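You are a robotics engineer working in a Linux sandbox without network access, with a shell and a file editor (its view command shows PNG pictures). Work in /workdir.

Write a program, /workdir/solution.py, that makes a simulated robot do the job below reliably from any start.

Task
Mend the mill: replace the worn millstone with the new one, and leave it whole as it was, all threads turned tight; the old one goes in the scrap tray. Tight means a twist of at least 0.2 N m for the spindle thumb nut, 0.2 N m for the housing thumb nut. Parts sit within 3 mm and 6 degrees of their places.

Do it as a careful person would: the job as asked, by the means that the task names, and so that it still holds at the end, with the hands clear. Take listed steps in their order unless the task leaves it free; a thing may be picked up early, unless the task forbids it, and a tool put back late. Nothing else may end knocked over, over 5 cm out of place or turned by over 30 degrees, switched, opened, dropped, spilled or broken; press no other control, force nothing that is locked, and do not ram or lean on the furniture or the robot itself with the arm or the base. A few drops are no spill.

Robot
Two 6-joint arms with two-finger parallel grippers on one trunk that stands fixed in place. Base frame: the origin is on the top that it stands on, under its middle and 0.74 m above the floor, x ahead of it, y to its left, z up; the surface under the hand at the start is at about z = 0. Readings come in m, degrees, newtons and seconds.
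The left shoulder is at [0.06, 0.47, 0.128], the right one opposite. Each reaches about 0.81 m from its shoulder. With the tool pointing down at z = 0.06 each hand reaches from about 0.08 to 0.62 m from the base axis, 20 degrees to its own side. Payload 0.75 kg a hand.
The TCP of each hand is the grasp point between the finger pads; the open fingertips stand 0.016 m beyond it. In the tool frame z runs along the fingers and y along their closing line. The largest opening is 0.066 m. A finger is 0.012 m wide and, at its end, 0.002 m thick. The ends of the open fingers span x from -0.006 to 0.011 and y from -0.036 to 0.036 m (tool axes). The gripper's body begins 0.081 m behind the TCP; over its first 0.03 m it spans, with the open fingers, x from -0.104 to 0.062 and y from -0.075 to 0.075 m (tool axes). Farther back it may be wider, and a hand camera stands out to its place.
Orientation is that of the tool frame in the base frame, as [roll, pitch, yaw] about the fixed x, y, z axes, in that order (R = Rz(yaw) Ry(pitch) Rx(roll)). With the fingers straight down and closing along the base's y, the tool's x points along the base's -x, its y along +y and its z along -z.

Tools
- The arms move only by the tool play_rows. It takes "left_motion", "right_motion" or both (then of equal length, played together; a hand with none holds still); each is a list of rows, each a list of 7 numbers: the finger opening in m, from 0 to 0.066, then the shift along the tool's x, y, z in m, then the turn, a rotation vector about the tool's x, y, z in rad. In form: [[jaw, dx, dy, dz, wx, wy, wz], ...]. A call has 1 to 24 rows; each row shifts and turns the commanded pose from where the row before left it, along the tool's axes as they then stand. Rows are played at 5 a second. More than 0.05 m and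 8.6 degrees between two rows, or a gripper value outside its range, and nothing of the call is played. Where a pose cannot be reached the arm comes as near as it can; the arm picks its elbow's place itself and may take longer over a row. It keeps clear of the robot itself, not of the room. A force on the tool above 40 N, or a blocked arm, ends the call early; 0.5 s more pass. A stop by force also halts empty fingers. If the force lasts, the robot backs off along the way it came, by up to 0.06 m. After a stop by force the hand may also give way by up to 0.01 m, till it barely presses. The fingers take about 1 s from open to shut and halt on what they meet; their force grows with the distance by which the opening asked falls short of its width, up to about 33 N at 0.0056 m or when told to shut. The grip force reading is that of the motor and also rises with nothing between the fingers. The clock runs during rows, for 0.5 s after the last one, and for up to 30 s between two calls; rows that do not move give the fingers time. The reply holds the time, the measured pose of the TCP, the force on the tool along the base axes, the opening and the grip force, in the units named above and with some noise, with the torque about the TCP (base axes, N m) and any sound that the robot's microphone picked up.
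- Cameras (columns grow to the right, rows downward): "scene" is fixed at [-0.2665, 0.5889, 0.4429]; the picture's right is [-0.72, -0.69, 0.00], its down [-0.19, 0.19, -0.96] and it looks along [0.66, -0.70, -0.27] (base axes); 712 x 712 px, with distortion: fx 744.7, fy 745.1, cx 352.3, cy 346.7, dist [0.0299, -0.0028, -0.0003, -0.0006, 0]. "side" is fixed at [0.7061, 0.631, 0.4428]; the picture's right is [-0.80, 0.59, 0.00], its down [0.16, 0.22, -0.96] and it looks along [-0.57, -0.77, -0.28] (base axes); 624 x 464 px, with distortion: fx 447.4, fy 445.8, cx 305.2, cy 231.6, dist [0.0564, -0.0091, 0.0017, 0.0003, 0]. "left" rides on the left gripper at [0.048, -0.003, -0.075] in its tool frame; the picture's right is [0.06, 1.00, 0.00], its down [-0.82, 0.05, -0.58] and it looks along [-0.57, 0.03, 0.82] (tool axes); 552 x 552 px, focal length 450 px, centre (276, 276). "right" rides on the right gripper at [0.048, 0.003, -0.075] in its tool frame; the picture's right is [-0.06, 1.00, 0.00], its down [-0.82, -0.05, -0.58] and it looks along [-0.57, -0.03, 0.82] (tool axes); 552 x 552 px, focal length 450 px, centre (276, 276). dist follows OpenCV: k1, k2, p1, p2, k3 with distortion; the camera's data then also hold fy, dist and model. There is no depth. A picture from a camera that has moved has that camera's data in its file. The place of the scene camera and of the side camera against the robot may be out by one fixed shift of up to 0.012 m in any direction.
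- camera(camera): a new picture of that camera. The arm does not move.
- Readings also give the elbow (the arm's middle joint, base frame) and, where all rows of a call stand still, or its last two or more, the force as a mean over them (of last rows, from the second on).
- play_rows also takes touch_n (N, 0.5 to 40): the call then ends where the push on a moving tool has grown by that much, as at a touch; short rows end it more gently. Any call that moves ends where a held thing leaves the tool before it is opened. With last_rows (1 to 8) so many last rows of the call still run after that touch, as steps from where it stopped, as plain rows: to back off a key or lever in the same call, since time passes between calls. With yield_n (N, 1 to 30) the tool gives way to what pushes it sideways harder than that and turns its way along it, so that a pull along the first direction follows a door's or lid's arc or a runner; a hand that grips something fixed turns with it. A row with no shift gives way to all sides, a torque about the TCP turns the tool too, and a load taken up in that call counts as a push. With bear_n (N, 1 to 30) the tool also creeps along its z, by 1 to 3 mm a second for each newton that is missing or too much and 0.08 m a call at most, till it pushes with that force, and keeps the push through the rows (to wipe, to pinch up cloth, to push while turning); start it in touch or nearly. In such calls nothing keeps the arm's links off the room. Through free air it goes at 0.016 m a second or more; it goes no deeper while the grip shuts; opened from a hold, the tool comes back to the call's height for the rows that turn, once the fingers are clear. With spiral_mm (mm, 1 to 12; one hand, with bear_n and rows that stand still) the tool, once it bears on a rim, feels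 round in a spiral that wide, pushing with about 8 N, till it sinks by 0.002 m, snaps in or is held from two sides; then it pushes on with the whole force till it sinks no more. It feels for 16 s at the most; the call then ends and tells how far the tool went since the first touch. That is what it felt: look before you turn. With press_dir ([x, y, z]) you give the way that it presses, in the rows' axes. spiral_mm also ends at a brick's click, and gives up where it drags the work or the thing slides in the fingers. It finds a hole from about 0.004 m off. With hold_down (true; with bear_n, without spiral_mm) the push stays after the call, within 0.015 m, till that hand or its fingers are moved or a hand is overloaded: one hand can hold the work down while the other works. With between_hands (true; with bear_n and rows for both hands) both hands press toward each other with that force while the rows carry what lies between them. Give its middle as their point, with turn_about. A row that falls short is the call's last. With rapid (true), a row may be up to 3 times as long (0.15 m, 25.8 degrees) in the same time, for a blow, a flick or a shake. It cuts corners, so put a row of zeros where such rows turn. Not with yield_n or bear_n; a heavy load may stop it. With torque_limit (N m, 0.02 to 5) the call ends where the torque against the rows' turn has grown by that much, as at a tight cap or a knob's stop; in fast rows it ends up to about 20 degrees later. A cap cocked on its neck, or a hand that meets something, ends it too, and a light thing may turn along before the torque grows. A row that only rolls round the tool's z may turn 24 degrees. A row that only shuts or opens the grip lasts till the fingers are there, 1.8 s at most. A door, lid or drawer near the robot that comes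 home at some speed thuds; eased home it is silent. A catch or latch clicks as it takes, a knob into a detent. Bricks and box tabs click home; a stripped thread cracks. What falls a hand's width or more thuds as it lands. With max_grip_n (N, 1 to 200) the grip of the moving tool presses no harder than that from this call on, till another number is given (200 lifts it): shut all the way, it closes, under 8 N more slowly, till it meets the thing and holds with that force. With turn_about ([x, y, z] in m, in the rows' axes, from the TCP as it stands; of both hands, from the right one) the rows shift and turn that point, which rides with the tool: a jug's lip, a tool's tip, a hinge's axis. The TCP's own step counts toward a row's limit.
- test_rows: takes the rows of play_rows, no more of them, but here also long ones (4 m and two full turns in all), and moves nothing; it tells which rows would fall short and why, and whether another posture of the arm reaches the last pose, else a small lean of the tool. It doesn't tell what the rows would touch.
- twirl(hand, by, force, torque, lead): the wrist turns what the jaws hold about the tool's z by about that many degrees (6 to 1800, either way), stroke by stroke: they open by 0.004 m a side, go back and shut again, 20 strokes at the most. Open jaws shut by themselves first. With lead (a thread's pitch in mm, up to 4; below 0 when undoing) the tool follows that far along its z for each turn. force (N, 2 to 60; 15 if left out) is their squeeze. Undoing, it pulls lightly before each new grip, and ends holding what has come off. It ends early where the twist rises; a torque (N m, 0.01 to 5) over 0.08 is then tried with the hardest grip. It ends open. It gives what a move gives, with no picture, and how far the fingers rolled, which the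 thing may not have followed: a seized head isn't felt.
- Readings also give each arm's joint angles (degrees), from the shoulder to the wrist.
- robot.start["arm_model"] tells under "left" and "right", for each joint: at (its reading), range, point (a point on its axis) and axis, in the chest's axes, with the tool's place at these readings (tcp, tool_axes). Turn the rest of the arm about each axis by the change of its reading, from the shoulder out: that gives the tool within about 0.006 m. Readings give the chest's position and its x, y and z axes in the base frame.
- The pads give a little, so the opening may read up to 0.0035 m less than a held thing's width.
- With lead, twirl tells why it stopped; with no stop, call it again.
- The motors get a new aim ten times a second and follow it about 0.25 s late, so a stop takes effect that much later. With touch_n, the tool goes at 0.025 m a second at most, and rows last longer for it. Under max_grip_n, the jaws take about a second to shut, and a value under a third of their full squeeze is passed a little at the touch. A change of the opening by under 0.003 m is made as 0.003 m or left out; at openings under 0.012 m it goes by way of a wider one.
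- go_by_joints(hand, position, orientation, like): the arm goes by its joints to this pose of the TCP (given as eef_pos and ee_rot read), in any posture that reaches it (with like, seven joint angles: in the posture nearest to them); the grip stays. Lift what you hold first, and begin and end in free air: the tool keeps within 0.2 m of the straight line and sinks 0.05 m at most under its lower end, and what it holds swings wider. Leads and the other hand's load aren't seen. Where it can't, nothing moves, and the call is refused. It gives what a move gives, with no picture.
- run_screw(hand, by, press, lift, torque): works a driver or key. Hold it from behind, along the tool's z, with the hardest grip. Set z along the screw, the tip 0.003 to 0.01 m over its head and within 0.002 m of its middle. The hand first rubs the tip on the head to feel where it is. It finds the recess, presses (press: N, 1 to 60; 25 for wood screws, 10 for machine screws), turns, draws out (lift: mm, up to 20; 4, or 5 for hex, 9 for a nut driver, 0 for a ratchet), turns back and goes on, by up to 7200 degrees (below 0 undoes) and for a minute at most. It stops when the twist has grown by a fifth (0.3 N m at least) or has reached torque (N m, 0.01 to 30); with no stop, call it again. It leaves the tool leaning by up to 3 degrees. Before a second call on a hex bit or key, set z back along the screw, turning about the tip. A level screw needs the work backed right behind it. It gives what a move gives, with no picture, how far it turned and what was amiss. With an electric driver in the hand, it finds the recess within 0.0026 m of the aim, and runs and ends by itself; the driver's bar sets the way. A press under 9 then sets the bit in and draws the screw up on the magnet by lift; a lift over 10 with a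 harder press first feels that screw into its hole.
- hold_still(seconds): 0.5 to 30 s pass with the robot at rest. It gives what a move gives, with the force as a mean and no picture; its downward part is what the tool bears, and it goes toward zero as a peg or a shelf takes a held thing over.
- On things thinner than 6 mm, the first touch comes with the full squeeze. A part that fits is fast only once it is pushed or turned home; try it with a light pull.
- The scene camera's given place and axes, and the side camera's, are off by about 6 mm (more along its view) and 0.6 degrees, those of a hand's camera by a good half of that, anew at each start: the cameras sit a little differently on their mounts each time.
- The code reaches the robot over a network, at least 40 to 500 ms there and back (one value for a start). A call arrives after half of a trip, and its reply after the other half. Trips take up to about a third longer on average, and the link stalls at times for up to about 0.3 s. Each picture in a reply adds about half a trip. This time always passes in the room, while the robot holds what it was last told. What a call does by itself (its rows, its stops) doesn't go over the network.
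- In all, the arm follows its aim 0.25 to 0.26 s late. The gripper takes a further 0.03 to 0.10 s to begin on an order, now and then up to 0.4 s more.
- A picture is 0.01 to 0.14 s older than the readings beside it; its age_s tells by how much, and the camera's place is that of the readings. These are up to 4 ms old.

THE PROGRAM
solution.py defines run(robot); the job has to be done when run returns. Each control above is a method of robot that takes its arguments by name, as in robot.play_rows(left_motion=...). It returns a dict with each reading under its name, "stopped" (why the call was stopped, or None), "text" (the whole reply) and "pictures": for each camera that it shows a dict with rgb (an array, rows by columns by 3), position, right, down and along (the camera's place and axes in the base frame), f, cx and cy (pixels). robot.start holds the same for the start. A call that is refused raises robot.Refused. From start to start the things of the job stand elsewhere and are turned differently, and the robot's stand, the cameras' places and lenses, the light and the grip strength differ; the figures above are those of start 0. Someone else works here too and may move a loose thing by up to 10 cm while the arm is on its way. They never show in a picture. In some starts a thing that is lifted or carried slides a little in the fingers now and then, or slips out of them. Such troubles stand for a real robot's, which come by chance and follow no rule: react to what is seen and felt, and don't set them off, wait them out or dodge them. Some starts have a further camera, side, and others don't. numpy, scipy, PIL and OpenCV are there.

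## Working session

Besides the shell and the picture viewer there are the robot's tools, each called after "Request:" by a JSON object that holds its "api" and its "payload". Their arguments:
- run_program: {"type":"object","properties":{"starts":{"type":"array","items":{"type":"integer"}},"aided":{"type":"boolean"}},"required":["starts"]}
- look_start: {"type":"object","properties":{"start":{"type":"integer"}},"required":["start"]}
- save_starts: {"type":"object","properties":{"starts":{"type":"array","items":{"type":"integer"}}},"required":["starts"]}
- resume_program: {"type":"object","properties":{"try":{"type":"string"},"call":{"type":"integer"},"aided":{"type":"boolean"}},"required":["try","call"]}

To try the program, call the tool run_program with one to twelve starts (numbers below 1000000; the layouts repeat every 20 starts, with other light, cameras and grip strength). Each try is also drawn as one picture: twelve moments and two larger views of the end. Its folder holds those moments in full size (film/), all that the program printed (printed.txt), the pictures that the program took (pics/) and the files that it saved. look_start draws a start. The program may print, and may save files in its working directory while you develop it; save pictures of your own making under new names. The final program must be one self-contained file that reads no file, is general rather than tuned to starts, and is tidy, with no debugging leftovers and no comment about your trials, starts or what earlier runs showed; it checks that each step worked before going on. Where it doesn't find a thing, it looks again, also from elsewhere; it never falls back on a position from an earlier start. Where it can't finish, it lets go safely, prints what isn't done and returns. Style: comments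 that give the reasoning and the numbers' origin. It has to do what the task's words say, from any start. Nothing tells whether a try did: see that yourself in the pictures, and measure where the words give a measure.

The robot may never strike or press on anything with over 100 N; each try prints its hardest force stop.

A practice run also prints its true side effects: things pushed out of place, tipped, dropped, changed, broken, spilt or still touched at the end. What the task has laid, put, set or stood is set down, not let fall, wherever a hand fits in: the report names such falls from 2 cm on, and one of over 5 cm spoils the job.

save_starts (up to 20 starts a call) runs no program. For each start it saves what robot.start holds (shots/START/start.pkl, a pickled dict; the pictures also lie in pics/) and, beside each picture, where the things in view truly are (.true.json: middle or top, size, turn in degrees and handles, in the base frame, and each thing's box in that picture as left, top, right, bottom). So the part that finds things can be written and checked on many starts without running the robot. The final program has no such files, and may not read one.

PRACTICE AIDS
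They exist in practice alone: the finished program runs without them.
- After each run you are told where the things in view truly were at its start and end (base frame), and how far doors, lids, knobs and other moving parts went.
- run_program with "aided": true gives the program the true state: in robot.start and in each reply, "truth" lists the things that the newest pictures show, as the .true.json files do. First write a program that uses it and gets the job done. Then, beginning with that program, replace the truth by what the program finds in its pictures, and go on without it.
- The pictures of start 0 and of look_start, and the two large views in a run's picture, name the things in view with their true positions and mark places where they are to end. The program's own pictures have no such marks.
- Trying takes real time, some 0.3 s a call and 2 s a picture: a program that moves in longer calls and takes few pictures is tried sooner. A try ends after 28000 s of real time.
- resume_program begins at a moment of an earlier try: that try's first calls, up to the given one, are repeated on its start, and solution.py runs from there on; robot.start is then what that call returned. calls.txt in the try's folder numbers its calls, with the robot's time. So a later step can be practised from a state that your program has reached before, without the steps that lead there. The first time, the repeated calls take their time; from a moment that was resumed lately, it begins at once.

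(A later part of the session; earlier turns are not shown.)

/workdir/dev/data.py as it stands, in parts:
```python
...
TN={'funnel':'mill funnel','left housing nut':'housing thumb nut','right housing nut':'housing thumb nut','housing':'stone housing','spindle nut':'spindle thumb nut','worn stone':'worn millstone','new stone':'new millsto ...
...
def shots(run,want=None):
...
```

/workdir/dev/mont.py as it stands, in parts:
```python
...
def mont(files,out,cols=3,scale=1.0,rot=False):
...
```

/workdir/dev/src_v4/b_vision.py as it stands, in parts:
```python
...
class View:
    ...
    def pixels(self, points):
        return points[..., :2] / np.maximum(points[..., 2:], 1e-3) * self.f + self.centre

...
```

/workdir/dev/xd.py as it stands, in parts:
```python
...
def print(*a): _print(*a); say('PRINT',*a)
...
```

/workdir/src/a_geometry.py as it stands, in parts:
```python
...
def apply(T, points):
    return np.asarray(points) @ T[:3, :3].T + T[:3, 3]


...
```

```bash
cd /workdir && cat src/f_job.py
```

```text
# ---------------------------------------------------------------- handling

LEANS = (0, 0.15, 0.3, 0.45, 0.6)   # rad; leaning out adds reach
STEEPEST = (-0.72, 0.87)            # leans at which the gripper's body or camera hangs as low as its tips
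TURNS = np.radians([0, 25, -25, 50, -50, 75, -75, 100, -100])   # rolls of the wrist, the least first
STROKE = 165    # degrees to either side; the wrist's range ends at 175
AJAR = 0.036    # frees a nut by 5 mm a side and still lets the fingers turn beside the housing
NEEDED = 0.2    # N m, from the task
TIGHT = 0.33    # N m: a good margin over that, and short of where the pads slip on a nut


class Job(Bench):

    # ---- choosing grips and places

    def grip_for(self, thing, yaw, lean=0.):
        """The tool's pose in the frame of a thing that it takes. It leans about the pads' middle."""
        aside = thing.hold[0] * np.array([np.sin(yaw), -np.cos(yaw), 0])
        return backed(downward(aside + (0, 0, thing.hold[1] - 0.008), yaw, lean), 0.008)

    def workable(self, arm, thing, tool, spare=False):
        """True if the hand can come down to this pose and open there. Plans need some room to spare."""
        room = self.clearance(apply(tool, hand_points(thing.opening)), thing)
        out = frame(apply(spin(arm.bearing(tool[:3, 3])), (0.015 * spare, 0, 0.04 + thing.entry)))
        return room > (0.003 if spare else 0) and arm.reaches(tool) and arm.reaches(out @ tool)

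    def goal_for(self, arm, thing, held, pose, spare=False):
        """The pose, turned if the thing is round, to which an arm can bring a thing that
        it holds so. None if there is none."""
        unrolled = arm.bearing(pose[:3, 3]) - facing(pose @ inv(held))
        for angle in unrolled + TURNS if thing.round else [0]:
            goal = moved(pose, np.array([0, 0, 0, 0, 0, angle]))
            if self.workable(arm, thing, goal @ inv(held), spare):
                return goal
        return None

    def choose_grip(self, thing, goal=None):
        """The arm and grip with which a thing can be taken and brought to goal, or None. The housing
        is best gripped in line with its ears: then a tilt in the fingers moves both holes alike. A tipped
        thing is best gripped with both fingers level, and only to be stood upright somewhere."""
        pose, place, leans = thing.pose, thing.pose[:3, 3], LEANS
        ways = [(arm, angle + (arm.bearing(place) - heading(pose) if thing.round else 0))
                for angle in TURNS for arm in self.nearest(place)]
        if tilt(pose) > 0.1:
            if goal is not None:
                return None
            uphill = np.arctan2(pose[2, 1], pose[2, 0])
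            ways = [(arm, uphill + half) for arm in self.nearest(place) for half in (0, np.pi)] + ways
        if goal is None:
            leans += (-0.3, -0.55, -0.8, 0.8) + ((-2.35, 2.35) if thing.rest else ())
        for lean, (arm, yaw) in itertools.product(leans, ways):
            tool = pose @ self.grip_for(thing, yaw, lean)
            if tool[2, 2] > -0.64 or abs(tool[2, 1]) > 0.3 or abs(wrap(facing(tool) - arm.bearing(place))) > 2.1:
                continue
            tips = apply(tool, np.vstack([f.points[[0, 1, 4, 5]] for f in fingers(thing.opening, 'solid')]))
            tool = raised(tool, np.clip((self.level(tips, thing) - tips[:, 2]).max() + 0.0035, 0, 0.009))
            if self.workable(arm, thing, tool, True) and (
                    goal is None or self.goal_for(arm, thing, inv(tool) @ pose, goal, True) is not None):
                return arm, inv(pose) @ tool
        return None

    def posture(self, thing):
        """How the held thing can be put down: upright, unless the hand would lean too far for that."""
        lean = np.arctan2(-thing.pose[0, 2], -thing.pose[2, 2])
        pose = frame(axes=turn(thing.pose[1, :3] * (lean - np.clip(lean, *STEEPEST))))
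        return raised(pose, -apply(pose, thing.points)[:, 2].min())

    def free_place(self, arm):
        """A place on the board for the held thing, with room for the fingers all round. The housing
        is long, so the round things go far out and leave it the middle."""
        thing = arm.held
        spots = [(x, y, BOARD) for x in np.arange(-0.11, 0.135, 0.01) for y in np.arange(-0.39, 0.395, 0.01)]
        turns = [0] if thing.round else np.radians([0, 45, -45, 90, -90])
        poses = np.array([frame(spot) @ spin(angle) for spot in spots for angle in turns]) @ self.posture(thing)
        points = thing.points[::5] @ poses[:, :3, :3].transpose(0, 2, 1) + poses[:, None, :3, 3]
        on_board = (np.abs(points[..., :2] - (0.01, 0)) < (0.145, 0.435)).all((1, 2))
        poses, points = self.board @ poses[on_board], apply(self.board, points[on_board])
        room = np.full(len(poses), 0.045)
        for outline in [BODY[0].points] + [apply(t.pose, t.points) for t in self.things if t.lying]:
            sides = ConvexHull(outline[:, :2]).equations
            room = np.minimum(room, (points[..., :2] @ sides[:, :2].T + sides[:, 2]).max(2).min(1))
        # Near its own shoulder the arm is folded too tightly to work well.
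        away = norm((poses[:, :3, 3] - arm.shoulder)[:, :2], axis=1)
        merit = 20 * room + (1 if thing.round else -1) * norm(poses[:, :2, 3], axis=1)
        order = [k for k in np.argsort(-merit) if 0.22 < away[k] < 0.48 and room[k] > 0.012]
        for k in order[::3]:
            goal = self.goal_for(arm, thing, thing.pose, poses[k])
            if goal is not None and abs(wrap(facing(goal @ inv(thing.pose)) - arm.bearing(goal[:3, 3]))) < 2:
                return goal
        raise Trouble(f'there is no room for the {thing.name}')

    # ---- taking and putting

    def descend(self, arm, goal, up=np.array([0, 0, 1])):
        """Goes slowly down to goal, or till it touches. Returns how far short of goal it is then."""
        unsure = arm.go(goal, step=0.003, loaded=True, touch_n=12)
        left = up @ (arm.pose - goal)[:3, 3]
        # The joints' friction can feign a touch. Short steps tell: after a true one it gets no farther.
        while unsure and left > 0.001:
            arm.go(frame(up * max(left - 0.007, 0)) @ goal, step=0.003, loaded=True)
            before, left = left, up @ (arm.pose - goal)[:3, 3]
            unsure = before - left > 0.0025
        return left

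    def take(self, thing, goal=None):
        """Gets a thing into a hand that can bring it to goal, and returns that arm. If no grip allows
        that, it is first stood in a free place, or failing that, a neighbour is moved out of the way."""
        for _ in range(6):
            self.find(thing)
            near = sorted((t for t in self.things if t.lying and t not in (thing, self.tray)),
                          key=lambda t: norm((t.pose - thing.pose)[:3, 3]))
            plans = [(thing, goal), (thing, None)] + [(t, None) for t in near[:2]]
            for target, place in plans:
                choice = self.choose_grip(target, place)
                if choice:
                    break
            else:
                break
            if self.pick(target, *choice):
                if target is thing and place is goal:
                    return thing.holder
                self.park(target.holder)
        raise Trouble(f'no hand can get at the {thing.name}')

    def pick(self, thing, arm, grip):
        """Takes a thing up with this grip. False if a near look shows that it needs another."""
        planned, seated = thing.pose @ grip, thing.seated
        clear = 0.026 - apply(inv(grip), thing.points)[:, 2].min()      # the fingertips 10 mm short of it
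        arm.jaw = min(OPEN, thing.width + 0.03)
        self.travel(arm, backed(planned, clear + 0.03))
        arm.jaw = thing.opening
        for length in (clear, clear - 0.005):
            view = self.look(arm)
            if seated and not view.mill:
                raise Trouble('the mill is not where it was')
            if not seated:
                pose, share = self.sight(view, thing, thing.pose)
                thing.leave(pose if share > 0.45 else None)
                if thing.pose is None:
                    raise Trouble(f'the {thing.name} is not where it was')
            tool = thing.pose @ grip
            if norm(gap(tool, planned)[3:]) > 0.12 or not self.workable(arm, thing, tool):
                return False
            arm.go(backed(tool, length), step=0.012)
        if self.descend(arm, tool, -tool[:3, 2]) > 0.006:
            raise Trouble(f'the fingers met something at the {thing.name}')
        before = arm.pose
        if abs(arm.grip(0) - thing.width) > 0.006:
            raise Trouble(f'the fingers did not get hold of the {thing.name}')
        self.hold(arm, thing, inv(before) @ thing.pose)
        self.lift(arm, thing.entry if thing.place[2, 3] > DECK / 2 else 0.005)
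        self.look(arm)
        return True

    def hold(self, arm, thing, held):
        """Notes a thing as held. Shutting, the fingers have centred it between them."""
        middle = apply(held, (0, 0, thing.hold[1]))[1]
        held[1, 3] -= middle - np.sign(middle) * thing.hold[0]
        thing.pose = thing.taken = held
        thing.holder, arm.held, thing.seated, thing.fallen = arm, thing, False, False

    def lift(self, arm, length):
        """Draws the held thing straight up, off a stud of this length. The first short pull
        shows whether it is free: a long one would lift the whole mill."""
        start = arm.pose
        for height in (0.007, length + 0.008):
            arm.go(raised(start, height), step=0.004, loaded=True)
            if (arm.pose - start)[2, 3] < height - 0.0062:
                thing = arm.held
                arm.go(start, step=0.004, loaded=True)
                self.let_go(arm)
                thing.seated = norm((thing.pose - thing.seat)[:3, 3]) < thing.entry
                raise Trouble(f'the {thing.name} sticks')

    def let_go(self, arm):
        thing = arm.held
        thing.leave(upright(thing.place) if tilt(thing.place) < 0.3 else thing.place)
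        arm.grip(thing.opening)

    def withdraw(self, arm):
        """Backs away from what the open fingers stand round, and unwinds the wrist."""
        arm.go(backed(arm.pose, 0.045), step=0.012)
        if abs(arm.rolled) > 135:
            arm.roll(0)

    def set_down(self, arm, goal):
        """Stands the held thing at goal, from just above it, and sees that it stays there."""
        thing = arm.held
        arm.go(raised(goal, 0.028) @ inv(thing.pose), step=0.012)
        if self.descend(arm, raised(goal, -0.003) @ inv(thing.pose)) > 0.009:
            arm.go(raised(arm.pose, 0.03), step=0.012)
            raise Trouble(f'the {thing.name} met something on its way down')
        self.let_go(arm)
        thing.pose[2, 3] = goal[2, 3]
        self.withdraw(arm)
        pose, share = self.sight(self.look(arm), thing, thing.pose)
        thing.leave(pose if share > 0.4 else None)
        if thing.pose is None:
            raise Trouble(f'the {thing.name} did not stay where it was put')

    def park(self, arm):
        goal = self.free_place(arm)
        self.travel(arm, raised(goal, 0.045) @ inv(arm.held.pose))
        self.look(arm)
        self.set_down(arm, goal)

    def reachable(self, arm, pose):
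        goal = self.goal_for(arm, arm.held, arm.held.pose, pose)
        if goal is None:
            raise Trouble(f'the {arm.held.name} has to be gripped anew')
        return goal

    def insert(self, arm):
        """Brings the held thing onto its stud, or into its rim. The play there is about 1 mm, and
        so is the arm's aim, so it pecks lightly: a map tells where the way in is likely to be, and
        each peck that lands on the edge rules out the spot under it."""
        thing = arm.held
        goal = self.reachable(arm, thing.seat)

        def over(height, aside=(0, 0, 0)):
            return frame((*aside[:2], height)) @ goal @ spin(aside[2]) @ inv(thing.pose)

        def off():
            return (thing.place - goal)[:3, 3]

        # The housing hides the mill from right above. From 0.15 m nearer the robot the mill shows
        # between the fingers, and from 0.03 m its near edge shows beside the housing.
        self.travel(arm, over(thing.entry + 0.036, (0 if thing.round else -0.15, 0, 0)))
        if not self.look(arm).mill:
            raise Trouble('the mill is not where it was')
        if not thing.round:
            arm.go(over(thing.entry + 0.036, (-0.03, 0, 0)))
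            self.look(arm)
            arm.go(over(thing.entry + 0.033), step=0.012)
        spots = grid(0.004, 0.0002)[:, :2]
        chance = np.exp(-0.5 * (norm(spots, axis=1) / 0.0011) ** 2)
        catches = np.exp(-(norm(spots[:, None] - spots, axis=2) / 0.0011) ** 4)
        for peck in range(14):
            aside = (*spots[(catches @ chance).argmax()], 0 if thing.round else 0.008 * (0, 0, 1, -1)[peck % 4])
            if peck % 3 == 0:
                arm.go(over(thing.entry + 0.013, aside), step=0.008)
                self.look(arm)
            for height in (0.008, 0.004):
                arm.go(over(thing.entry + height, aside), step=0.004)
            arm.go(over(thing.entry - 0.0055, aside), step=0.002, loaded=True)
            landed = off()[:2]
            if off()[2] < thing.entry - 0.003:
                # Slides down the stud, letting it lead sideways.
                if off()[2] > thing.rest:
                    self.descend(arm, over(thing.rest - 0.002, (*landed / 2, aside[2])))
                self.look(arm)
                if off()[2] < thing.rest + 0.003 and tilt(thing.place) < np.radians(4):
                    self.let_go(arm)
                    thing.pose, thing.seated = raised(thing.seat, thing.rest), True
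                    return
                arm.go(raised(arm.pose, thing.entry + 0.005 - off()[2]), step=0.004, loaded=True)
            chance *= 1 - 0.9 * np.exp(-(norm(spots - landed, axis=1) / 0.0011) ** 4)
        arm.go(raised(arm.pose, 0.02), step=0.008)
        raise Trouble(f'the {thing.name} found no way in')

    def sits(self, arm, thing):
        """Sees, from above, whether a thing sits in its place."""
        view = self.look(arm, thing)
        T, _, share, _ = view.fit(thing.pieces, view.world @ thing.seat, spread((0.001, 0.001, 0.004), 2),
                                  self.around(view, thing))
        T = inv(view.world) @ T
        return share > 0.4 and norm((T - thing.seat)[:3, 3]) < 0.003 and tilt(T) < np.radians(5)

    # ---- threads

    def straddle(self, nut):
        """Brings the open fingers of the nearer arm round a nut that is on its stud."""
        arm = self.nearest(nut.seat[:3, 3])[0]
        tool = nut.seat @ self.grip_for(nut, arm.bearing(nut.seat[:3, 3]))
        if norm((arm.pose - tool)[:3, 3]) > 0.012 or tilt(arm.pose) < np.radians(175):
            arm.jaw = AJAR + 0.006
            self.travel(arm, raised(tool, 0.055))
            for height in (0.032, 0.024):
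                if not self.look(arm).mill:
                    raise Trouble('the mill is not where it was')
                arm.go(raised(tool, height), step=0.012)
            if self.descend(arm, tool) > 0.006:
                raise Trouble(f'the fingers met something at the {nut.name}')
        return arm

    def wind_back(self, arm, nut, angle, height):
        """Opens, rolls the wrist back to an angle, and centres on the nut if it has strayed."""
        arm.roll(angle, AJAR)
        tool = raised(nut.seat, height) @ self.grip_for(nut, facing(arm.pose))
        if np.abs(gap(tool, arm.pose) / (0.002, 0.002, 0.003, 0.02, 0.02, 1)).max() > 1:
            arm.go(tool, step=0.01)

    def stroke(self, arm, nut, angle, **options):
        stopped = arm.roll(angle, 0, **options)
        if arm.opening < nut.width - 0.006:
            raise Trouble(f'the fingers lost the {nut.name}')
        return stopped

    def unscrew(self, nut):
        """Undoes a nut with strokes of the wrist, and lifts it off. The threads have six turns,
        so from the seventh stroke on a light pull tries whether it is free."""
        arm = self.straddle(nut)
        nut.tight = False
        for count in range(1, 14):
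            self.wind_back(arm, nut, STROKE, min(count / 8, 0.9) * nut.rest)
            self.stroke(arm, nut, -STROKE)
            if count >= 7:
                before = arm.pose
                arm.go(raised(before, 0.005), step=0.005, loaded=True)
                if (arm.pose - before)[2, 3] > 0.002:
                    break
                arm.go(before, step=0.005, loaded=True)
        else:
            raise Trouble(f'the {nut.name} does not come off')
        for each in self.arms:
            each.unsettle(0.001, 0.5)
        self.hold(arm, nut, inv(before) @ raised(nut.seat, nut.rest))
        self.lift(arm, nut.entry - nut.rest)
        arm.roll(0)

    def tighten(self, arm, nut):
        """Turns a nut on in steps of 2 degrees and reads the twist at rest, since a stop on torque
        overshoots and then springs back. The wrist's friction, read with open fingers, is taken off."""
        self.wind_back(arm, nut, -30, 0)
        arm.roll(-24)
        friction, best = max(arm.torque(), 0.05), 0.
        arm.grip(0)
        for angle in range(-22, 8, 2):
            self.stroke(arm, nut, angle)
            best = max(best, arm.torque() - friction)
            if best > TIGHT:
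                break
        arm.grip(AJAR)
        return best

    def screw(self, nut):
        """Runs a nut down and turns it tight. The last strokes are slow, to meet the seat gently."""
        arm, twists = self.straddle(nut), [0.]
        for count in range(20):
            # A stop on torque counts from the start of its call, so a stroke has to fit into one.
            sweep, step = (STROKE, 23.9) if count < 6 else (88, 8)
            self.wind_back(arm, nut, -sweep, max(0.8 - count / 7, 0) * nut.rest)
            if count in (0, 10, 13):    # a light push lets the thread take
                arm.grip(0)
                arm.go(raised(arm.pose, -0.002), loaded=True)
            if self.stroke(arm, nut, sweep, step=step, torque_limit=0.2):
                twists.append(self.tighten(arm, nut))
                if twists[-1] > TIGHT or sum(t > 1.1 * NEEDED for t in twists) > 2:
                    break
        for each in self.arms:
            each.unsettle(0.001, 0.5)
        arm.roll(0, AJAR + 0.006)
        self.withdraw(arm)
        nut.pose = nut.seat
        nut.tight = twists[-1] > 1.1 * NEEDED and self.sits(arm, nut)

    # ---- the steps

    def take_off(self, thing):
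        if thing.seated and thing.rest:
            self.unscrew(thing)
        self.find(thing)
        if thing.place[2, 3] > DECK / 2:
            self.park(thing.holder or self.take(thing))

    def scrap(self, thing):
        def floor():
            return raised(self.tray.pose, TRAY_FLOOR)

        self.find(self.tray)
        self.find(thing)
        # If it has fallen in, it is taken up and set down properly, provided the fingers fit round it.
        if norm((thing.pose - floor())[:3, 3]) < 0.04 and not (thing.fallen and self.choose_grip(thing)):
            return
        arm = self.take(thing, floor())
        self.travel(arm, raised(self.reachable(arm, floor()), 0.06) @ inv(thing.pose))
        pose, share = self.sight(self.look(arm), self.tray, self.tray.pose)
        if share < 0.3:
            self.tray.leave(None)
            raise Trouble('the scrap tray is not where it was')
        if share > 0.7:     # the stone hides much of it, so only a good fit beats the earlier one
            self.tray.pose = pose
        self.set_down(arm, self.reachable(arm, floor()))

    def put_on(self, thing):
        if thing.seated:        # an earlier attempt left it amiss
            self.take_off(thing)
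        arm = self.take(thing, thing.seat)
        self.insert(arm)
        if thing.rest:
            self.screw(thing)
            if not thing.tight:
                raise Trouble(f'the {thing.name} did not go down tight')
        else:
            self.withdraw(arm)
            if not self.sits(arm, thing):
                raise Trouble(f'the {thing.name} does not sit right')

    def free_hands(self):
        """Frees the hands: the empty ones first, so that they cannot drag anything along."""
        for arm in sorted(self.arms, key=lambda arm: arm.held is not None):
            if arm.held:
                self.park(arm)
            elif self.clearance(apply(arm.pose, hand_points(arm.opening))) < 0.03:
                arm.grip(max(arm.jaw, min(OPEN, arm.opening + 0.012)))
                self.withdraw(arm)

    def attempt(self, step, *things):
        """Does a step. After any trouble it takes stock anew, and goes on from where things stand."""
        for count in range(6):
            try:
                if count and things:
                    self.free_hands()
                    self.survey()
                step(*things)
                return True
            except (Trouble, self.robot.Refused) as trouble:
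                print(f'Trouble: {trouble}.')
        return False

    def stand_back(self):
        self.free_hands()
        for arm in self.arms:
            self.retire(arm)

    def steps(self):
        covers = [self.funnel, *self.nuts, self.housing, self.spindle_nut]
        return ([('find the mill', self.survey)]
                + [(f'take off the {thing.name}', self.take_off, thing) for thing in covers]
                + [('put the worn stone in the scrap tray', self.scrap, self.worn)]
                + [(f'put on the {thing.name}', self.put_on, thing) for thing in [self.new] + covers[::-1]])


def run(robot):
    job = Job(robot)
    steps = job.steps()
    while steps and job.attempt(*steps[0][1:]):
        steps.pop(0)
    if not job.attempt(job.stand_back):
        steps.append(('take the hands clear',))
    print('Not done: ' + '; '.join(step[0] for step in steps) if steps else 'The mill is mended.')
```

```bash
cd /workdir/dev && for f in xd.py mock.py replay.py data.py t28.py t23.py t26.py t27.py show.py sum.sh build.py; do echo "#### $f"; cat $f; done
```

```text
#### xd.py
import sys,traceback
sys.path.insert(0,'/workdir/dev')
import harness
RB=[None]; STEP=[0]; RESUME=None
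def say(*a): RB[0].say(*a)
_print=print
def print(*a): _print(*a); say('PRINT',*a)
def err(T,U):
    d=gap(T,U); return np.r_[d[:3]*1e3,np.degrees(d[3:])]
def tr(key): return [(t['centre'],t.get('yaw'),t.get('tilt')) for t in RB[0].truth or [] if key and key in t['name'] and 'centre' in t] or ''
TN={'funnel':'funnel','left housing nut':'housing thumb','right housing nut':'housing thumb','housing':'stone housing','spindle nut':'spindle','worn stone':'worn','new stone':'new','scrap tray':'tray'}
def hook(cls,name,after):
    f=getattr(cls,name)
    def g(self,*a,**k):
        before=self.pose if cls is Arm else None
        r=f(self,*a,**k); after(self,before,r,*a,**k); return r
    setattr(cls,name,g)
def _go(a,before,r,*G,**k):
    extra=''
    if a.held is not None and a.held.seat is not None:
        d=err(a.pose@a.held.pose,a.held.seat)
        if np.abs(d[:2]).max()<12: extra=f'vs seat {np.round(d[:3],1)}'
    say('go',a.hand[0],np.round(G[-1][:3,3]*1e3),'err',np.round(err(a.pose,G[-1]),1),'F',a.reply[a.hand+'_contact_force'],a.opening,'T' if k.get('touch_n') else 'L' if k.get('loaded') else '',extra,r[:60])
def _roll(a,before,r,to,*_,**k):
    p=a.pose; say('roll',a.hand[0],to,'->',round(a.rolled,1),np.round(p[:3,3]*1e3,1),'F',a.reply[a.hand+'_contact_force'],'M',a.reply[a.hand+'_moment'][2],a.opening,a.reply[a.hand+'_finger_force'],r[:60])
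def _grip(a,before,r,o): say('grip',a.hand[0],o,r,a.reply[a.hand+'_finger_force'],np.round(err(a.pose,before),1))
hook(Arm,'go',_go); hook(Arm,'roll',_roll); hook(Arm,'grip',_grip); hook(Arm,'torque',lambda a,b,r: say('torque',round(r,3)))
FITS=[]
_fit=View.fit
def fit(v,*a,**k):
    r=_fit(v,*a,**k); FITS.append(r); return r
View.fit=fit
hook(Bench,'sight_held',lambda B,_,r,*a: setattr(B,'_held',r))
_look=Bench.look
def look(B,a,*args,**k):
    p=a.pose; g=a.held.pose if a.held else None; t=a.held; FITS.clear()
    try: v=_look(B,a,*args,**k)
    finally: B.step=STEP[0]; RB[0].state('bench',B)
    say('look',a.hand[0],v.mill,round(FITS[-1][2],2),FITS[-1][3],np.round(err(a.pose,p),1),*((t.name,round(B._held,2),np.round(err(t.pose,g),1),'at',np.round(t.place[:3,3]*1e3,1),'tilt',np.round(np.degrees(t.place[:2,2]),1),tr(TN[t.name])) if t and t.pose is not None else ()))
    return v
Bench.look=look
QUIET=[0]
def _sight(B,_,r,view,thing,*a,**k):
    if not QUIET[0]: say('sight',thing.name,np.round(r[0][:3,3]*1e3,1),round(np.degrees(heading(r[0])),1),round(r[1],2),tr(TN[thing.name]))
hook(Bench,'sight',_sight)
_search=Bench.search
def search(B,view,t):
    QUIET[0]=1; _search(B,view,t); QUIET[0]=0
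    say('search',t.name,None if t.pose is None else np.round(np.r_[t.pose[:3,3]*1e3,np.degrees(heading(t.pose)),np.degrees(tilt(t.pose))],1),tr(TN[t.name]))
Bench.search=search
hook(Bench,'search_mill',lambda B,_,r,a,v: (say('search_mill',r is not None,round(a.camera_share,2),np.round(inv(a.stand)[:3,3]*1e3,1),np.round([f[2] for f in FITS[-6:]],2)),RB[0].state('bench',B)))
hook(Job,'sits',lambda B,_,r,a,t: say('sits',t.name,r,round(FITS[-1][2],2),np.round(err(a.pose@a.camera@FITS[-1][0],t.seat),1),tr(TN[t.name])))
hook(Job,'tighten',lambda B,_,r,a,t: say('TIGHTEN',t.name,round(r,3)))
hook(Job,'choose_grip',lambda B,_,r,t,g: say('choose',t.name,r[0].hand,round(np.degrees(r[1])),r[2]))
_attempt=Job.attempt
def attempt(B,step,*things):
    names=[s[1:] for s in Job_steps(B)]; STEP[0]=names.index((step,*things)) if (step,*things) in names else 99
    say('STEP',STEP[0],step.__name__,[t.name for t in things]); return _attempt(B,step,*things)
Job.attempt=attempt; Job_steps=Job.steps
def glob_one(run):
    import glob; return glob.glob('/workdir/runs/'+run+'*')[0]
def restore(run,n,R):
    O=harness.load(run,n,R); B=Job.__new__(Job)
    class Fake: start=harness.read(glob_one('005_start0'))[0][2]
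    Job.__init__(B,Fake); B.robot=R
    for k,v in O.__dict__.items():
        if isinstance(v,(np.ndarray,float,int,set)): setattr(B,k,v)
    m={id(o):t for o,t in zip(O.things,B.things)}
    for a,o in zip(B.arms,O.arms):
        a.__dict__.update(o.__dict__); a.held=m.get(id(o.held))
    for o in O.things:
        t=m[id(o)]; t.pose,t.seated=o.pose,o.seated; t.holder=B.arms[O.arms.index(o.holder)] if o.holder else None
        for k in('taken','tight','last'):
            if hasattr(o,k): setattr(t,k,getattr(o,k))
    return B
_run=run
def run(robot):
    R=RB[0]=harness.Rob(robot,globals())
    try:
        if RESUME:
            B=restore(*RESUME[:2],R); Job.steps=lambda s: Job_steps(s)[B.step:B.step+RESUME[2]]; Job.__init__=lambda s,r: s.__dict__.update(B.__dict__)
        _run(R)
    except Exception: traceback.print_exc(); say(traceback.format_exc())
#### mock.py
"Ideal kinematics, crude contacts and all-knowing eyes: catches bugs in planning and flow. usage: mock.py starts"
from lib import *
import json,time
FRICTION[:]=0; SOFTNESS[:]=0
class World:
    Refused=RuntimeError
    def __init__(s,n,seed=None):
        s.start=pickle.load(open(f'/workdir/shots/{n}/start.pkl','rb')); th={}
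        for f in glob.glob(f'/workdir/shots/{n}/pics/*.true.json'):
            d=json.load(open(f))
            for t in (d if isinstance(d,list) else d.get('things',[])): th[t['name']]=t
        tray=[v for k,v in th.items() if 'tray' in k][0]['centre']; s.M=frame((0.315,tray[1]+0.23,0))
        s.T=Bench(s); T=s.T; T.board=np.eye(4); T.new.leave(inv(s.M)@frame((*th['new millstone']['centre'][:2],BOARD))); T.tray.leave(frame((0.07,-0.23,BOARD)))
        for a in T.arms: a.base=inv(s.M); a.cmd=a.read; a.thing=None
        s.turns={t.name:6. for t in T.things if t.rest}; s.calls=0; s.t=0; s.worst=1; s.rng=np.random.default_rng(seed); s.slip=0
    def camera(s,camera): s.calls+=1
    def play_rows(s,torque_limit=None,touch_n=None,**k):
        (key,rows),=k.items(); a=s.T.arms[key[0]=='r']; s.calls+=1; s.t+=0.7+0.2*len(rows); stopped=None; M=0; assert len(rows)<=24
        for r in rows:
            assert norm(r[1:4])<=0.05 and (norm(r[4:])<=0.15 or (norm(r[1:6])==0 and abs(r[6])<=0.4189)),r
            a.cmd=a.cmd@nudge(np.array(r[1:])); q=a.chain.inverse(a.cmd,a.q); a.q=q
            assert np.abs(gap(a.chain.forward(q)[0],a.cmd)).max()<1e-3 and (q>a.chain.limits[:,0]).all() and (q<a.chain.limits[:,1]).all(),('reach',np.degrees(q))
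            t=a.thing; P=a.pose
            if t and r[0]>t.width:
                t.leave(P@t.pose); a.thing=None
                if t.seat is not None and norm((t.pose-t.seat)[:3,3])<0.01 : t.seated=True; t.pose=t.seat
                t=None
            if not t:
                a.opening=r[0]
                for u in s.T.things[:-1]:
                    if u.holder is None and r[0]<u.width and abs(norm((P-u.pose)[:2,3])-u.hold[0])<0.004 and abs(P[2,3]-u.pose[2,3]-u.hold[1])<0.009:
                        z=raised(u.pose,u.rest*(1-s.turns[u.name]/6)) if u.rest and u.seated else u.pose
                        a.thing=t=u; a.opening=u.width-0.001; u.pose=inv(P)@z; u.holder=a; u.seated=False
            if t:
                p=(P@t.pose)[:3,3]; on=norm(p[:2]-t.seat[:2,3])<0.003; low=t.seat[2,3]+t.rest if on else s.T.level(p); dz=max(0,low-p[2])
                if t.rest and on and (s.turns[t.name]>0 or p[2]<low+0.001):
                    s.turns[t.name]=max(0,s.turns[t.name]+r[6]/2/np.pi); M=max(0,s.turns[t.name]-6)*20
                    if s.turns[t.name]>0: dz=t.seat[2,3]+t.rest*(1-s.turns[t.name]/6)-p[2]; dz=0 if abs(r[6])>0.01 else dz
                    if abs(r[6])>0.01: t.pose=inv(P)@raised(t.seat,t.rest*(1-s.turns[t.name]/6)); dz=0
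                    if torque_limit and M>torque_limit: stopped='torque'; s.turns[t.name]=6
                a.q=a.chain.inverse(raised(a.cmd,dz),q)
            pts=apply(a.pose,hand_points(a.opening)); c=min(s.T.clearance(pts,t or (s.T.funnel if abs(norm((a.pose-s.T.funnel.place)[:2,3])-0.0485)<0.004 else None)),pts[:,2].min()-BOARD)
            if t and not on and p[2]>low+0.03: c=min(c,s.T.clearance(apply(t.place,t.points)))
            if c<0.0005 and c<s.worst: s.worst=c; print('   close',round(c*1e3,1),a.hand,a.pose[:3,3],t and t.name)
            if t and not on and p[2]>low+0.03 and s.rng.random()<s.slip:
                x=p[:2]+s.rng.normal(0,0.03,2); U=frame((*x,s.T.level(x)))@spin(s.rng.uniform(-3,3))
                if s.T.clearance(apply(raised(U,0.002),t.points))>0.001: t.leave(U); a.thing=None; a.opening=0; stopped='the held thing left the tool'
            if stopped: break
        F=a.chain.forward(a.q)[0]; h=a.hand; j=np.zeros(7); j[JOINTS]=np.degrees(a.q)
        if stopped: a.cmd=F
        return {h+'_eef_pos':F[:3,3],h+'_ee_rot':Rotation.from_matrix(F[:3,:3]).as_euler('xyz',degrees=True),h+'_joint angles':j,h+'_opening':a.opening,h+'_moment':np.array([0,0,M]),'stopped':stopped}
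def true(B,t): return B.robot.T.things[B.things.index(t)]
class V:
    f=450;centre=np.array([276,276]);size=np.array([552,552]);pixels=View.pixels;inside=View.inside
def picture(B,a): B.robot.camera(a.hand); return V()
def search_mill(B,a,v):
    m=inv(B.robot.M)@inv(a.stand); a.base=inv(B.robot.M); return m
def sight(B,v,t,g,reach=0): u=true(B,t); return (u.pose.copy(),0.9) if norm((u.place-g)[:3,3])<0.012 else (g,0)
def search(B,v,t):
    u=true(B,t)
    if v.inside(v.pixels(apply(v.world@u.pose,u.points))).all(): t.leave(u.pose.copy())
def sight_held(B,a,v): a.held.pose=true(B,a.held).pose; return 0.9
Bench.picture=picture; Bench.search_mill=search_mill; Bench.sight_mill=lambda *a:True; Bench.sight=sight; Bench.search=search; Bench.sight_held=sight_held; Job.sits=lambda B,a,t: true(B,t).seated
_fp=Job.free_place; _cg=Job.choose_grip; LOG=[]
def fp(B,a): g=_fp(B,a); LOG.append(f'{a.held.name[:9]}@{g[0,3]:.2f},{g[1,3]:.2f}'+('' if a.held.round else f'/{np.degrees(heading(g)):.0f}')); return g
def cg(B,t,g):
    r=_cg(B,t,g); off=np.degrees(wrap(r[1]-(r[0].bearing(t.pose[:3,3]) if t.round else heading(t.pose))))
    if r[2] or abs(off)>1: LOG.append(f'[{t.name} {r[0].hand[0]} {off:.0f} {r[2]}]')
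    return r
_st=Job.stroke
def st(B,a,n,*x,**k):
    try: return _st(B,a,n,*x,**k)
    except Trouble: print(a.pose,true(B,n).place,B.robot.turns); raise
Job.stroke=st
Job.free_place=fp; Job.choose_grip=cg
if __name__=='__main__':
  for x in sys.argv[1:]:
    n=int(x); W=World(n%20,n); t0=time.time(); LOG.clear(); W.slip=0.01*(n>=20)
    run(W); print(n,W.calls,round(W.t),round(time.time()-t0),[t.name for t in W.T.things if not t.seated],{k:round(v,2) for k,v in W.turns.items()},*LOG)
#### replay.py
"Replays the pictures of recorded runs through the present mill filter. usage: replay.py [-v] [-n last] runs"
from lib import *
import harness,re,multiprocessing
cv2.setNumThreads(1)
harness.G.update(globals())
def err(T,U):
    d=gap(T,U); return np.r_[d[:3]*1e3,np.degrees(d[3:])]
FITS=[]; _fit=View.fit
def fit(v,*a,**k): r=_fit(v,*a,**k); FITS.append(r); return r
View.fit=fit
def adopt(B,O):
    for t,o in zip(B.things,O.things):
        t.pose,t.seated,t.taken,t.last=o.pose,o.seated,o.taken,o.last; t.holder=B.arms[O.arms.index(o.holder)] if o.holder else None
    for a,o in zip(B.arms,O.arms): a.held=B.things[O.things.index(o.held)] if o.held else None
def play(run,last=999):
    d=glob.glob('/workdir/runs/'+run+'*')[0]; L=harness.read(d); txt=open(d+'/log.txt').read()
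    searches={int(x) for x in re.findall(r'\[(\d+) \S+ \S+ search_mill',txt)}
    class R:
        start=L[0][2]
        def camera(camera): return R.pic
    B=Job(R); h=None
    for n,tag,o in L:
        if n>last: break
        if tag=='play_rows':
            for a in B.arms:
                if a.hand+'_motion' in o[0]: a.note(o[1])
        if tag=='camera': h=o[0]['camera']; R.pic=o[1]
        if tag=='bench' and h:
            O=harness.loads(o); adopt(B,O); a=B.arms[h=='right']; h=None; v=B.picture(a); FITS.clear()
            if not a.sees_mill: a.sees_mill=B.search_mill(a,v) is not None; yield n,B,a,v,'search',a.sees_mill,np.zeros(6),O; continue
            p=a.pose; ok=B.sight_mill(a,v); v.world,v.arm=inv(a.pose@a.camera),a
            yield n,B,a,v,'look',ok,err(a.pose,p),O
def one(run):
    out=[]; E=[]; miss=[]; loose=[]; sh=[]
    for n,B,a,v,kind,ok,e,O in play(run,LAST):
        f=FITS[-1] if kind=='search' and FITS else FITS[0] if FITS else (0,0,0,0)
        if V or (n>20 and kind=='look' and ((ok and max(x[2] for x in FITS[-3:])<0.62) or np.abs(e/(1.5,1.5,2,.6,.6,.6)).max()>1)): out.append(f'{n} {a.hand[0]} {kind} {ok} {a.held and a.held.name} {np.round(a.pose[:3,3]*1e3)} {[(round(float(x[2]),2),int(x[3])) for x in FITS[-3:]]} {np.round(e,1)} vs old {np.round(err(a.pose,O.arms[a.hand=="right"].pose),1)}')
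        if kind=='look' and ok and n>20 and norm(a.pose[:2,3])<0.1: E.append(e)
        if ok: sh.append(max(x[2] for x in FITS[-3:]))
        if not ok and (kind=='search' or f[3]>40): miss.append(n)
    E=np.array(E).reshape(-1,6)
    out.append(f'{run} rms {np.sqrt((E**2).mean(0))} max {np.abs(E).max(0) if len(E) else 0} lowest shares {np.sort(sh)[:3]} missed {miss}')
    return '\n'.join(out)
if __name__=='__main__':
    args=sys.argv[1:]; V='-v' in args; LAST=999
    if V: args.remove('-v')
    if '-n' in args: i=args.index('-n'); LAST=int(args[i+1]); del args[i:i+2]
    runs=sorted(os.path.basename(d) for x in args for d in glob.glob('/workdir/runs/'+x+'*'))
    with multiprocessing.Pool(2) as P:
        for r in P.imap(one,runs): print(r,flush=True)
#### data.py
"Recorded pictures with the program's state and the truth."
from lib import *
import harness,multiprocessing,time
cv2.setNumThreads(1)
harness.G.update(globals())
TN={'funnel':'mill funnel','left housing nut':'housing thumb nut','right housing nut':'housing thumb nut','housing':'stone housing','spindle nut':'spindle thumb nut','worn stone':'worn millstone','new stone':'new millstone','scrap tray':'scrap tray'}
def find(run): return glob.glob('/workdir/runs/'+run+'*')[0]
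def runs(*pre): return sorted(os.path.basename(d) for x in pre for d in glob.glob('/workdir/runs/'+x+'*'))
class Fake: start=None
def bench(st,start):
    "The recorded state in the present classes."
    O=harness.loads(st); Fake.start=start
    ff=Arm.find_fingers; Arm.find_fingers=lambda *a:0; B=Job(Fake); Arm.find_fingers=ff
    B.board=O.board
    for t,o in zip(B.things,O.things):
        t.pose,t.seated,t.taken,t.last=o.pose,o.seated,o.taken,o.last; t.holder=B.arms[O.arms.index(o.holder)] if o.holder else None
    for a,o in zip(B.arms,O.arms):
        a.__dict__.update(o.__dict__); a.held=B.things[O.things.index(o.held)] if o.held else None
    return B
def shots(run,want=None):
    "yields n,B,view,truth (name -> list of (centre in the mill's frame, yaw, tilt, box))"
    pic=None; M=None
    with open(find(run)+'/log.pkl','rb') as f:
        while True:
            try: n,tag,o=pickle.load(f)
            except EOFError: return
            if tag=='start':
                start=o; y=[t['centre'][1] for t in o.get('truth',[]) if 'funnel' in t['name'] and 'centre' in t]; M=np.array([0.315,y[0] if y else 0,0])
                if len(o['pictures'])<3: start=pickle.load(open('/workdir/shots/0/start.pkl','rb'))
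            if tag=='camera': pic=(n,o[0]['camera'],o[1])
            if tag=='bench' and pic:
                n,h,r=pic; pic=None
                if want and n not in want: continue
                B=bench(o,start); a=B.arms[h=='right']; v=View(r['pictures'][h]); v.arm=a; v.fingers=[(p,inv(a.camera)) for p in fingers(a.opening)]; v.world=inv(a.pose@a.camera); v.mill=True; T={}
                for t in r.get('truth',[]):
                    if 'centre' in t: T.setdefault(t['name'],[]).append((np.array(t['centre'])-M,np.radians(t.get('yaw',0)+90),t.get('tilt',0)))
                yield n,B,v,T
def true_pose(t,T):
    c=T.get(TN[t.name],[])
    if not c: return None
    ref=(t.pose if t.pose is not None else t.last)[:3,3]
    p,yaw,tl=min(c,key=lambda x:norm(x[0]-ref))
    return frame(p-(0,0,t.height/2))@spin(yaw) if tl<3 else None
def pmap(f,xs):
    with multiprocessing.Pool(2) as P: return list(P.imap(f,xs))
#### t28.py
"search on given recorded pictures. usage: t28.py run:name:call,call ..."
from data import *
def one(arg):
    run,name,calls=arg.split(':'); out=[]; ims=[]
    calls=[int(c) for c in calls.split(',')] if ',' in calls or '-' not in calls else range(*map(int,calls.split('-')))
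    for n,B,v,T in shots(run,calls):
        t=[t for t in B.things if t.name.startswith(name)][0]; t.leave(None); c=T.get(TN[t.name])
        if not c: continue
        c=min(c,key=lambda x:norm(x[0]-t.last[:3,3])); uv=v.pixels(apply(v.world,c[0]))
        if not v.inside(uv): continue
        t0=time.time(); F=B.search(v,t)
        out.append(f'{run} {n} uv {np.round(uv)} d {norm(apply(v.world,c[0])):.2f} true tilt {c[2]} {time.time()-t0:.1f}s '+' | '.join(f'{np.round((apply(P,t.middle)-c[0])*1e3)} {np.degrees(tilt(P)):.0f} {B.sight(v,t,P,0.002)[1]:.2f}' for P in F[:4]))
    return '\n'.join(out)
if __name__=='__main__':
    for r in pmap(one,sys.argv[1:]): print(r)
#### t23.py
"sight at the true pose, and search, for every lying thing in every recorded picture"
from data import *
def one(run):
    out=[]
    for n,B,v,T in shots(run):
        high=v.arm.pose[2,3]>0.24
        for t in B.things:
            if t.holder or t.seated or (NAMES and t.name.split()[0] not in NAMES): continue
            g=true_pose(t,T)
            if g is not None and ('housing nut' in t.name) and t.pose is not None and norm((g-t.pose)[:3,3])>0.03: g=None
            if g is not None and g[2,3]>0.03: continue
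            vis=0
            if g is not None:
                Tc=v.world@g; o=B.around(v.arm,t)+[(p,v.world) for p in B.mill(t)]
                vis=len(v.edges(t.pieces,Tc,o)[0])/max(len(v.edges(t.pieces,Tc,())[0]),1)*v.inside(v.pixels(apply(Tc,t.points))).mean()
            if vis>0.7 and norm((v.world@g)[:3,3])<0.45:
                P,sh=B.sight(v,t,frame((0.004,-0.003,0))@g); out.append(('sight',run,n,t.name,round(sh,2),round(norm((P-g)[:3,3])*1e3,1),round(norm((v.world@g)[:3,3])*1e3),round(vis,2)))
            if high and not v.arm.held and n<SEARCH:
                keep=t.pose,t.last; t.pose=None; t.last=np.eye(4); t0=time.time(); B.search(v,t); P=t.pose; t.pose,t.last=keep
                e=None if P is None else 999 if g is None else round(norm((P-g)[:3,3])*1e3+(0 if t.round else abs(np.degrees(wrap(heading(P)-heading(g),np.pi)))),1)
                out.append(('search',run,n,t.name,e,round(vis,2),0 if g is None else round(norm((v.world@g)[:3,3])*1e3),round(time.time()-t0,1)))
    return out
if __name__=='__main__':
    SEARCH=int(sys.argv[1]); NAMES=[x for x in sys.argv[2].split(',') if x]
    R=sum(pmap(one,[r for r in runs(*sys.argv[3:]) if r[-2:] not in('55','65','63')]),[]); pickle.dump(R,open('t23.pkl','wb'))
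    for nm in sorted({r[3] for r in R}):
        S=[r for r in R if r[0]=='sight' and r[3]==nm]
        if S: print(nm,len(S),'share pct',np.percentile([r[4] for r in S],[0,5,25,50]),'err',np.percentile([r[5] for r in S],[50,95,100]),[(r[1][2:3]+r[1][-3:],r[2],float(r[4]),r[6]) for r in sorted(S,key=lambda r:r[4])[:3]])
        S=[r for r in R if r[0]=='search' and r[3]==nm]
        if S: print('   search',len(S),'visible',sum(r[5]>0.9 and r[6]<420 for r in S),'missed',[(r[1][-2:],r[2]) for r in S if r[4] is None and r[5]>0.9 and r[6]<420][:12],'false',[(r[1][-2:],r[2],float(r[4]),float(r[5])) for r in S if r[4] and r[4]>10][:12],'time',max(r[7] for r in S))
#### t26.py
import glob,re,sys,collections
H=collections.defaultdict(list)
for d in sorted(sum([glob.glob(f'/workdir/runs/{p}*') for p in sys.argv[1:]],[])):
    L=open(d+'/log.txt').read().split('\n'); step=None; P=[]
    def flush():
        if P:
            H[step].append(len(P))
            if len(P)>=3: print(d[-12:],step,len(P)); [print('     ',x) for x in P[:8]]
    for i,l in enumerate(L):
        if 'STEP' in l: flush(); P=[]; step=l.split('STEP')[1][:30] if 'put_on' in l else None
        if step and ' L vs seat' in l and 'vs seat' in L[i-1] and 'vs seat' in L[i-2] and ' L ' not in L[i-1] and ' T ' not in L[i-1] and ' L ' not in L[i-2] and ' go ' in L[i-2]:
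            g=lambda s: re.search(r'err \[(.*?)\]',s).group(1).split()[:3]
            P.append(f"{l.split()[0]} e1 {g(L[i-2])} e2 {g(L[i-1])} e3 {g(l)} {l[l.index('vs seat'):]}".replace("'",''))
    flush()
for k,v in H.items(): print(k,sorted(collections.Counter(v).items()))
#### t27.py
"believed offset of a part from its seat when it is down on the stud = the bias of the vision"
import glob,re,sys,collections,numpy as np
H=collections.defaultdict(list)
for d in sorted(sum([glob.glob(f'/workdir/runs/{p}*') for p in sys.argv[1:]],[])):
    if d[-2:] in('55','65','63'): continue
    L=open(d+'/log.txt').read().split('\n'); step=None
    for i,l in enumerate(L):
        if 'STEP' in l: step=l.split('STEP')[1][:30] if 'put_on' in l else None
        if step and ' L vs seat' in l and 'vs seat' in L[i-1] and ' L ' not in L[i-1] and ' T ' not in L[i-1] and ' go ' in L[i-2] and ' L ' not in L[i-2]:
            x=[float(v) for v in l[l.index('vs seat')+9:].split(']')[0].split()]
            nxt=L[i+1]; ok=' T ' in nxt or 'touch_n' in nxt or ' look ' in nxt
            H[step,l.split()[4],ok].append(x)
np.set_printoptions(precision=2,suppress=True)
for k,v in sorted(H.items()): v=np.array(v); print(k,len(v),v.mean(0),v.std(0),np.percentile(v[:,2],[0,10,25,50,75,90,100]))
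#### show.py
"usage: show.py run scale cols [call numbers]"
from lib import *
import harness
harness.G.update(globals())
def frames(d):
    L=harness.read(d); out=[]; pic=None
    for n,tag,o in L:
        if tag=='camera': h=o[0]['camera']; pic=(n,h,o[1]['pictures'][h],o[1].get('truth'))
        if tag=='bench' and pic: out.append((*pic,o)); pic=None
    return out
def overlay(n,h,pic,truth,st,scale=2):
    B=harness.loads(st); a=B.arms[h=="right"]; v=View(pic); W=inv(a.pose@a.camera)
    v.world=W; v.fingers=[(p,inv(a.camera)) for p in fingers(a.opening)]; items=[(B.mill(),W,B.around(v,mill=False))]
    for t in B.things:
        if not t.seated and t.pose is not None: items.append((t.pieces,W@t.place,B.around(v,t)))
    im=draw(v,items,scale); cv2.putText(im,f'{n} {h}',(8,44),0,1.5,(255,255,0),3); return im
if __name__=='__main__':
    d=glob.glob('/workdir/runs/'+sys.argv[1]+'*')[0]; want=[int(x) for x in sys.argv[4:]]
    mont([overlay(*f) for f in frames(d) if not want or f[0] in want],'/workdir/dev/m.png',int(sys.argv[3]),float(sys.argv[2]))
#### sum.sh
#!/bin/bash
# usage: sum.sh 011
for d in /workdir/runs/$1_start*; do echo "== $(basename $d) $(tail -1 $d/log.txt | cut -c1-22)"; grep 'PRINT\|TIGHTEN\|sits\|left the tool\|sound\|hear\|PECKS' $d/log.txt | sed 's/\[(\[.*//; s/ r[0-9]*\]/]/' | cut -c1-${2:-150}; done
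#### build.py
import glob,sys
def text(): return ''.join(open(f).read() for f in sorted(glob.glob('/workdir/src/*.py')))
if __name__=='__main__':
    t=text()
    for f in sys.argv[1:]: t+='\n\n'+open(f).read()
    open('/workdir/solution.py','w').write(t.rstrip()+'\n')
    compile(t,'solution.py','exec')
```

```bash
cd /workdir/dev && cp clean_013.py ../solution.py && export OMP_NUM_THREADS=1 && cat lib.py harness.py && timeout 550 python3 t28.py 014_start100:spindle:146-160 014_start100:spindle:160-175
```

```text
import sys,pickle,glob,os
sys.path.insert(0,'/workdir/dev')
import build
exec(compile(build.text(),'all','exec'))
from mont import mont
np.set_printoptions(linewidth=200,suppress=True,precision=2)
def draw(view,items,scale=2):
    "items: (pieces,T,others)"
    im=cv2.resize(view.rgb[:,:,::-1],None,fx=scale,fy=scale,interpolation=cv2.INTER_CUBIC)
    for pieces,T,others in items:
        P,N,E,W=view.edges(pieces,T,others)
        if not len(P): continue
        uv=view.pixels(apply(T,P)); at,s=view.crossings(uv,N,E,3); good=((s>0)&(np.abs(at)<1.5)).any(1)
        for p,g in zip(uv,good):
            cv2.circle(im,tuple(int(round(x)) for x in ((p+.5)*scale-.5)*16),int(0.8*scale*16),(255,255,0) if g else (255,0,255),-1,cv2.LINE_AA,4)
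    return im
"""Development only: logs calls, saves and restores the program's state."""
import pickle,io,time,numpy as np,os
G={}
def _mk(name): return object.__new__(G[name])
class P(pickle.Pickler):
    def persistent_id(s,o): return 'robot' if isinstance(o,Rob) else None
    def reducer_override(s,o):
        n=type(o).__name__
        if n in G and G[n] is type(o) and not isinstance(o,(type,Exception)) and n in('Arm','Chain','Thing','Piece','Bench','Job'):
            return _mk,(n,),dict(o.__dict__)
        return NotImplemented
class U(pickle.Unpickler):
    def persistent_load(s,p): return s.robot
def dumps(o):
    b=io.BytesIO(); P(b).dump(o); return b.getvalue()
def loads(b,robot=None):
    u=U(io.BytesIO(b)); u.robot=robot; return u.load()
class Rob:
    def __init__(s,robot,g,n=0):
        G.update(g); s.r=robot; s.start=robot.start; s.Refused=robot.Refused; s.n=n; s.f=open('log.pkl','wb'); s.t=open('log.txt','w'); s.truth=robot.start.get('truth'); s.time=robot.start.get('time_s',0); s.t0=time.time()
        s.put('start',{k:v for k,v in robot.start.items()})
    def put(s,tag,o): pickle.dump((s.n,tag,o),s.f); s.f.flush()
    def say(s,*a):
        with np.printoptions(linewidth=220,suppress=True,precision=2): print(f'[{s.n} {s.time:.0f}s r{time.time()-s.t0:.0f}]',*a,file=s.t,flush=True)
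    def __getattr__(s,name):
        f=getattr(s.r,name)
        def call(**kw):
            s.n+=1
            r=f(**kw)
            s.time=r.get('time_s',s.time); s.truth=r.get('truth',s.truth)
            s.put(name,(kw,r))
            if name not in('play_rows','camera') or r.get('stopped') or any(w in r.get('text','').lower() for w in('sound','hear','thud','crack','click')):
                skip=('left_','right_','chest','time_s','left j','right j','truth')
                s.say(name,{k:v for k,v in kw.items() if 'motion' not in k},'|',' / '.join(l for l in r['text'].split('\n') if not l.startswith(skip))[:700])
            return r
        return call
    def snap(s,tag,o):
        open(f'snap_{s.n:04d}_{tag}.pkl','wb').write(dumps(o)); s.say('SNAP',tag)
    def state(s,tag,o): s.put(tag,dumps(o))
def read(d):
    out=[]
    with open(os.path.join(d,'log.pkl'),'rb') as f:
        while True:
            try: out.append(pickle.load(f))
            except EOFError: return out
def load(run,n,R):
    import glob
    d=glob.glob('/workdir/runs/'+run+'*')[0]
    st=[o for k,tag,o in read(d) if tag=='bench' and k==n]
    B=loads(st[-1] if st else open(glob.glob(d+f'/snap_{n:04d}_*')[0],'rb').read(),R)
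    R.n=n
    return B
014_start100 153 uv [314. 209.] d 0.34 true tilt 57 4.6s 
014_start100 155 uv [74. 69.] d 0.33 true tilt 57 4.8s [ 0.  1. -1.] 60 0.84 | [ 0.  1. -1.] 60 0.82
014_start100 158 uv [405. 218.] d 0.46 true tilt 57 4.6s 
014_start100 160 uv [416. 458.] d 0.58 true tilt 57 4.6s 
014_start100 165 uv [218. 197.] d 0.34 true tilt 57 4.9s [ 18. 202.  10.] 176 0.78
014_start100 167 uv [336. 212.] d 0.34 true tilt 57 4.5s 
014_start100 171 uv [ 94. 286.] d 0.41 true tilt 57 4.7s [129.  17.  -3.] 0 0.00 | [  6. 207.  12.] 10 1.00
014_start100 174 uv [463. 222.] d 0.31 true tilt 57 4.8s [136. -18.  -3.] 0 0.00
```

```bash
cd /workdir/dev && export OMP_NUM_THREADS=1 && cat > t29.py <<'E'
from data import *
ims=[]
for n,B,v,T in shots('014_start100',[153,155,165,167,171,174]):
    t=B.spindle_nut; c=T[TN[t.name]][0][0]; uv=v.pixels(apply(v.world,c))
    im=v.rgb[:,:,::-1].copy(); cv2.circle(im,tuple(int(x) for x in uv),30,(0,255,255),1)
    cv2.putText(im,str(n),(8,30),0,1,(255,255,0),2); ims.append(im)
    print(n,c,[ (k,np.round(x[0]*1e3)) for k,vv in T.items() if 'nut' in k for x in vv])
mont(ims,'m.png',3,0.9)
E
python3 t29.py
```

```text
153 [-0.04  0.18  0.03] [('spindle thumb nut', array([-42., 185.,  32.])), ('housing thumb nut', array([-22., 390.,  24.])), ('housing thumb nut', array([ 131., -391.,   24.]))]
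155 [-0.04  0.18  0.03] [('spindle thumb nut', array([-42., 185.,  32.])), ('housing thumb nut', array([-22., 390.,  24.])), ('housing thumb nut', array([ 131., -391.,   24.]))]
165 [-0.04  0.18  0.03] [('spindle thumb nut', array([-42., 185.,  32.])), ('housing thumb nut', array([-22., 390.,  24.])), ('housing thumb nut', array([ 131., -391.,   24.]))]
167 [-0.04  0.18  0.03] [('spindle thumb nut', array([-42., 185.,  32.])), ('housing thumb nut', array([-22., 390.,  24.])), ('housing thumb nut', array([ 131., -391.,   24.]))]
171 [-0.04  0.18  0.03] [('spindle thumb nut', array([-42., 185.,  32.])), ('housing thumb nut', array([-22., 390.,  24.])), ('housing thumb nut', array([ 131., -391.,   24.]))]
174 [-0.04  0.18  0.03] [('spindle thumb nut', array([-42., 185.,  32.])), ('housing thumb nut', array([-22., 390.,  24.])), ('housing thumb nut', array([ 131., -391.,   24.]))]
```

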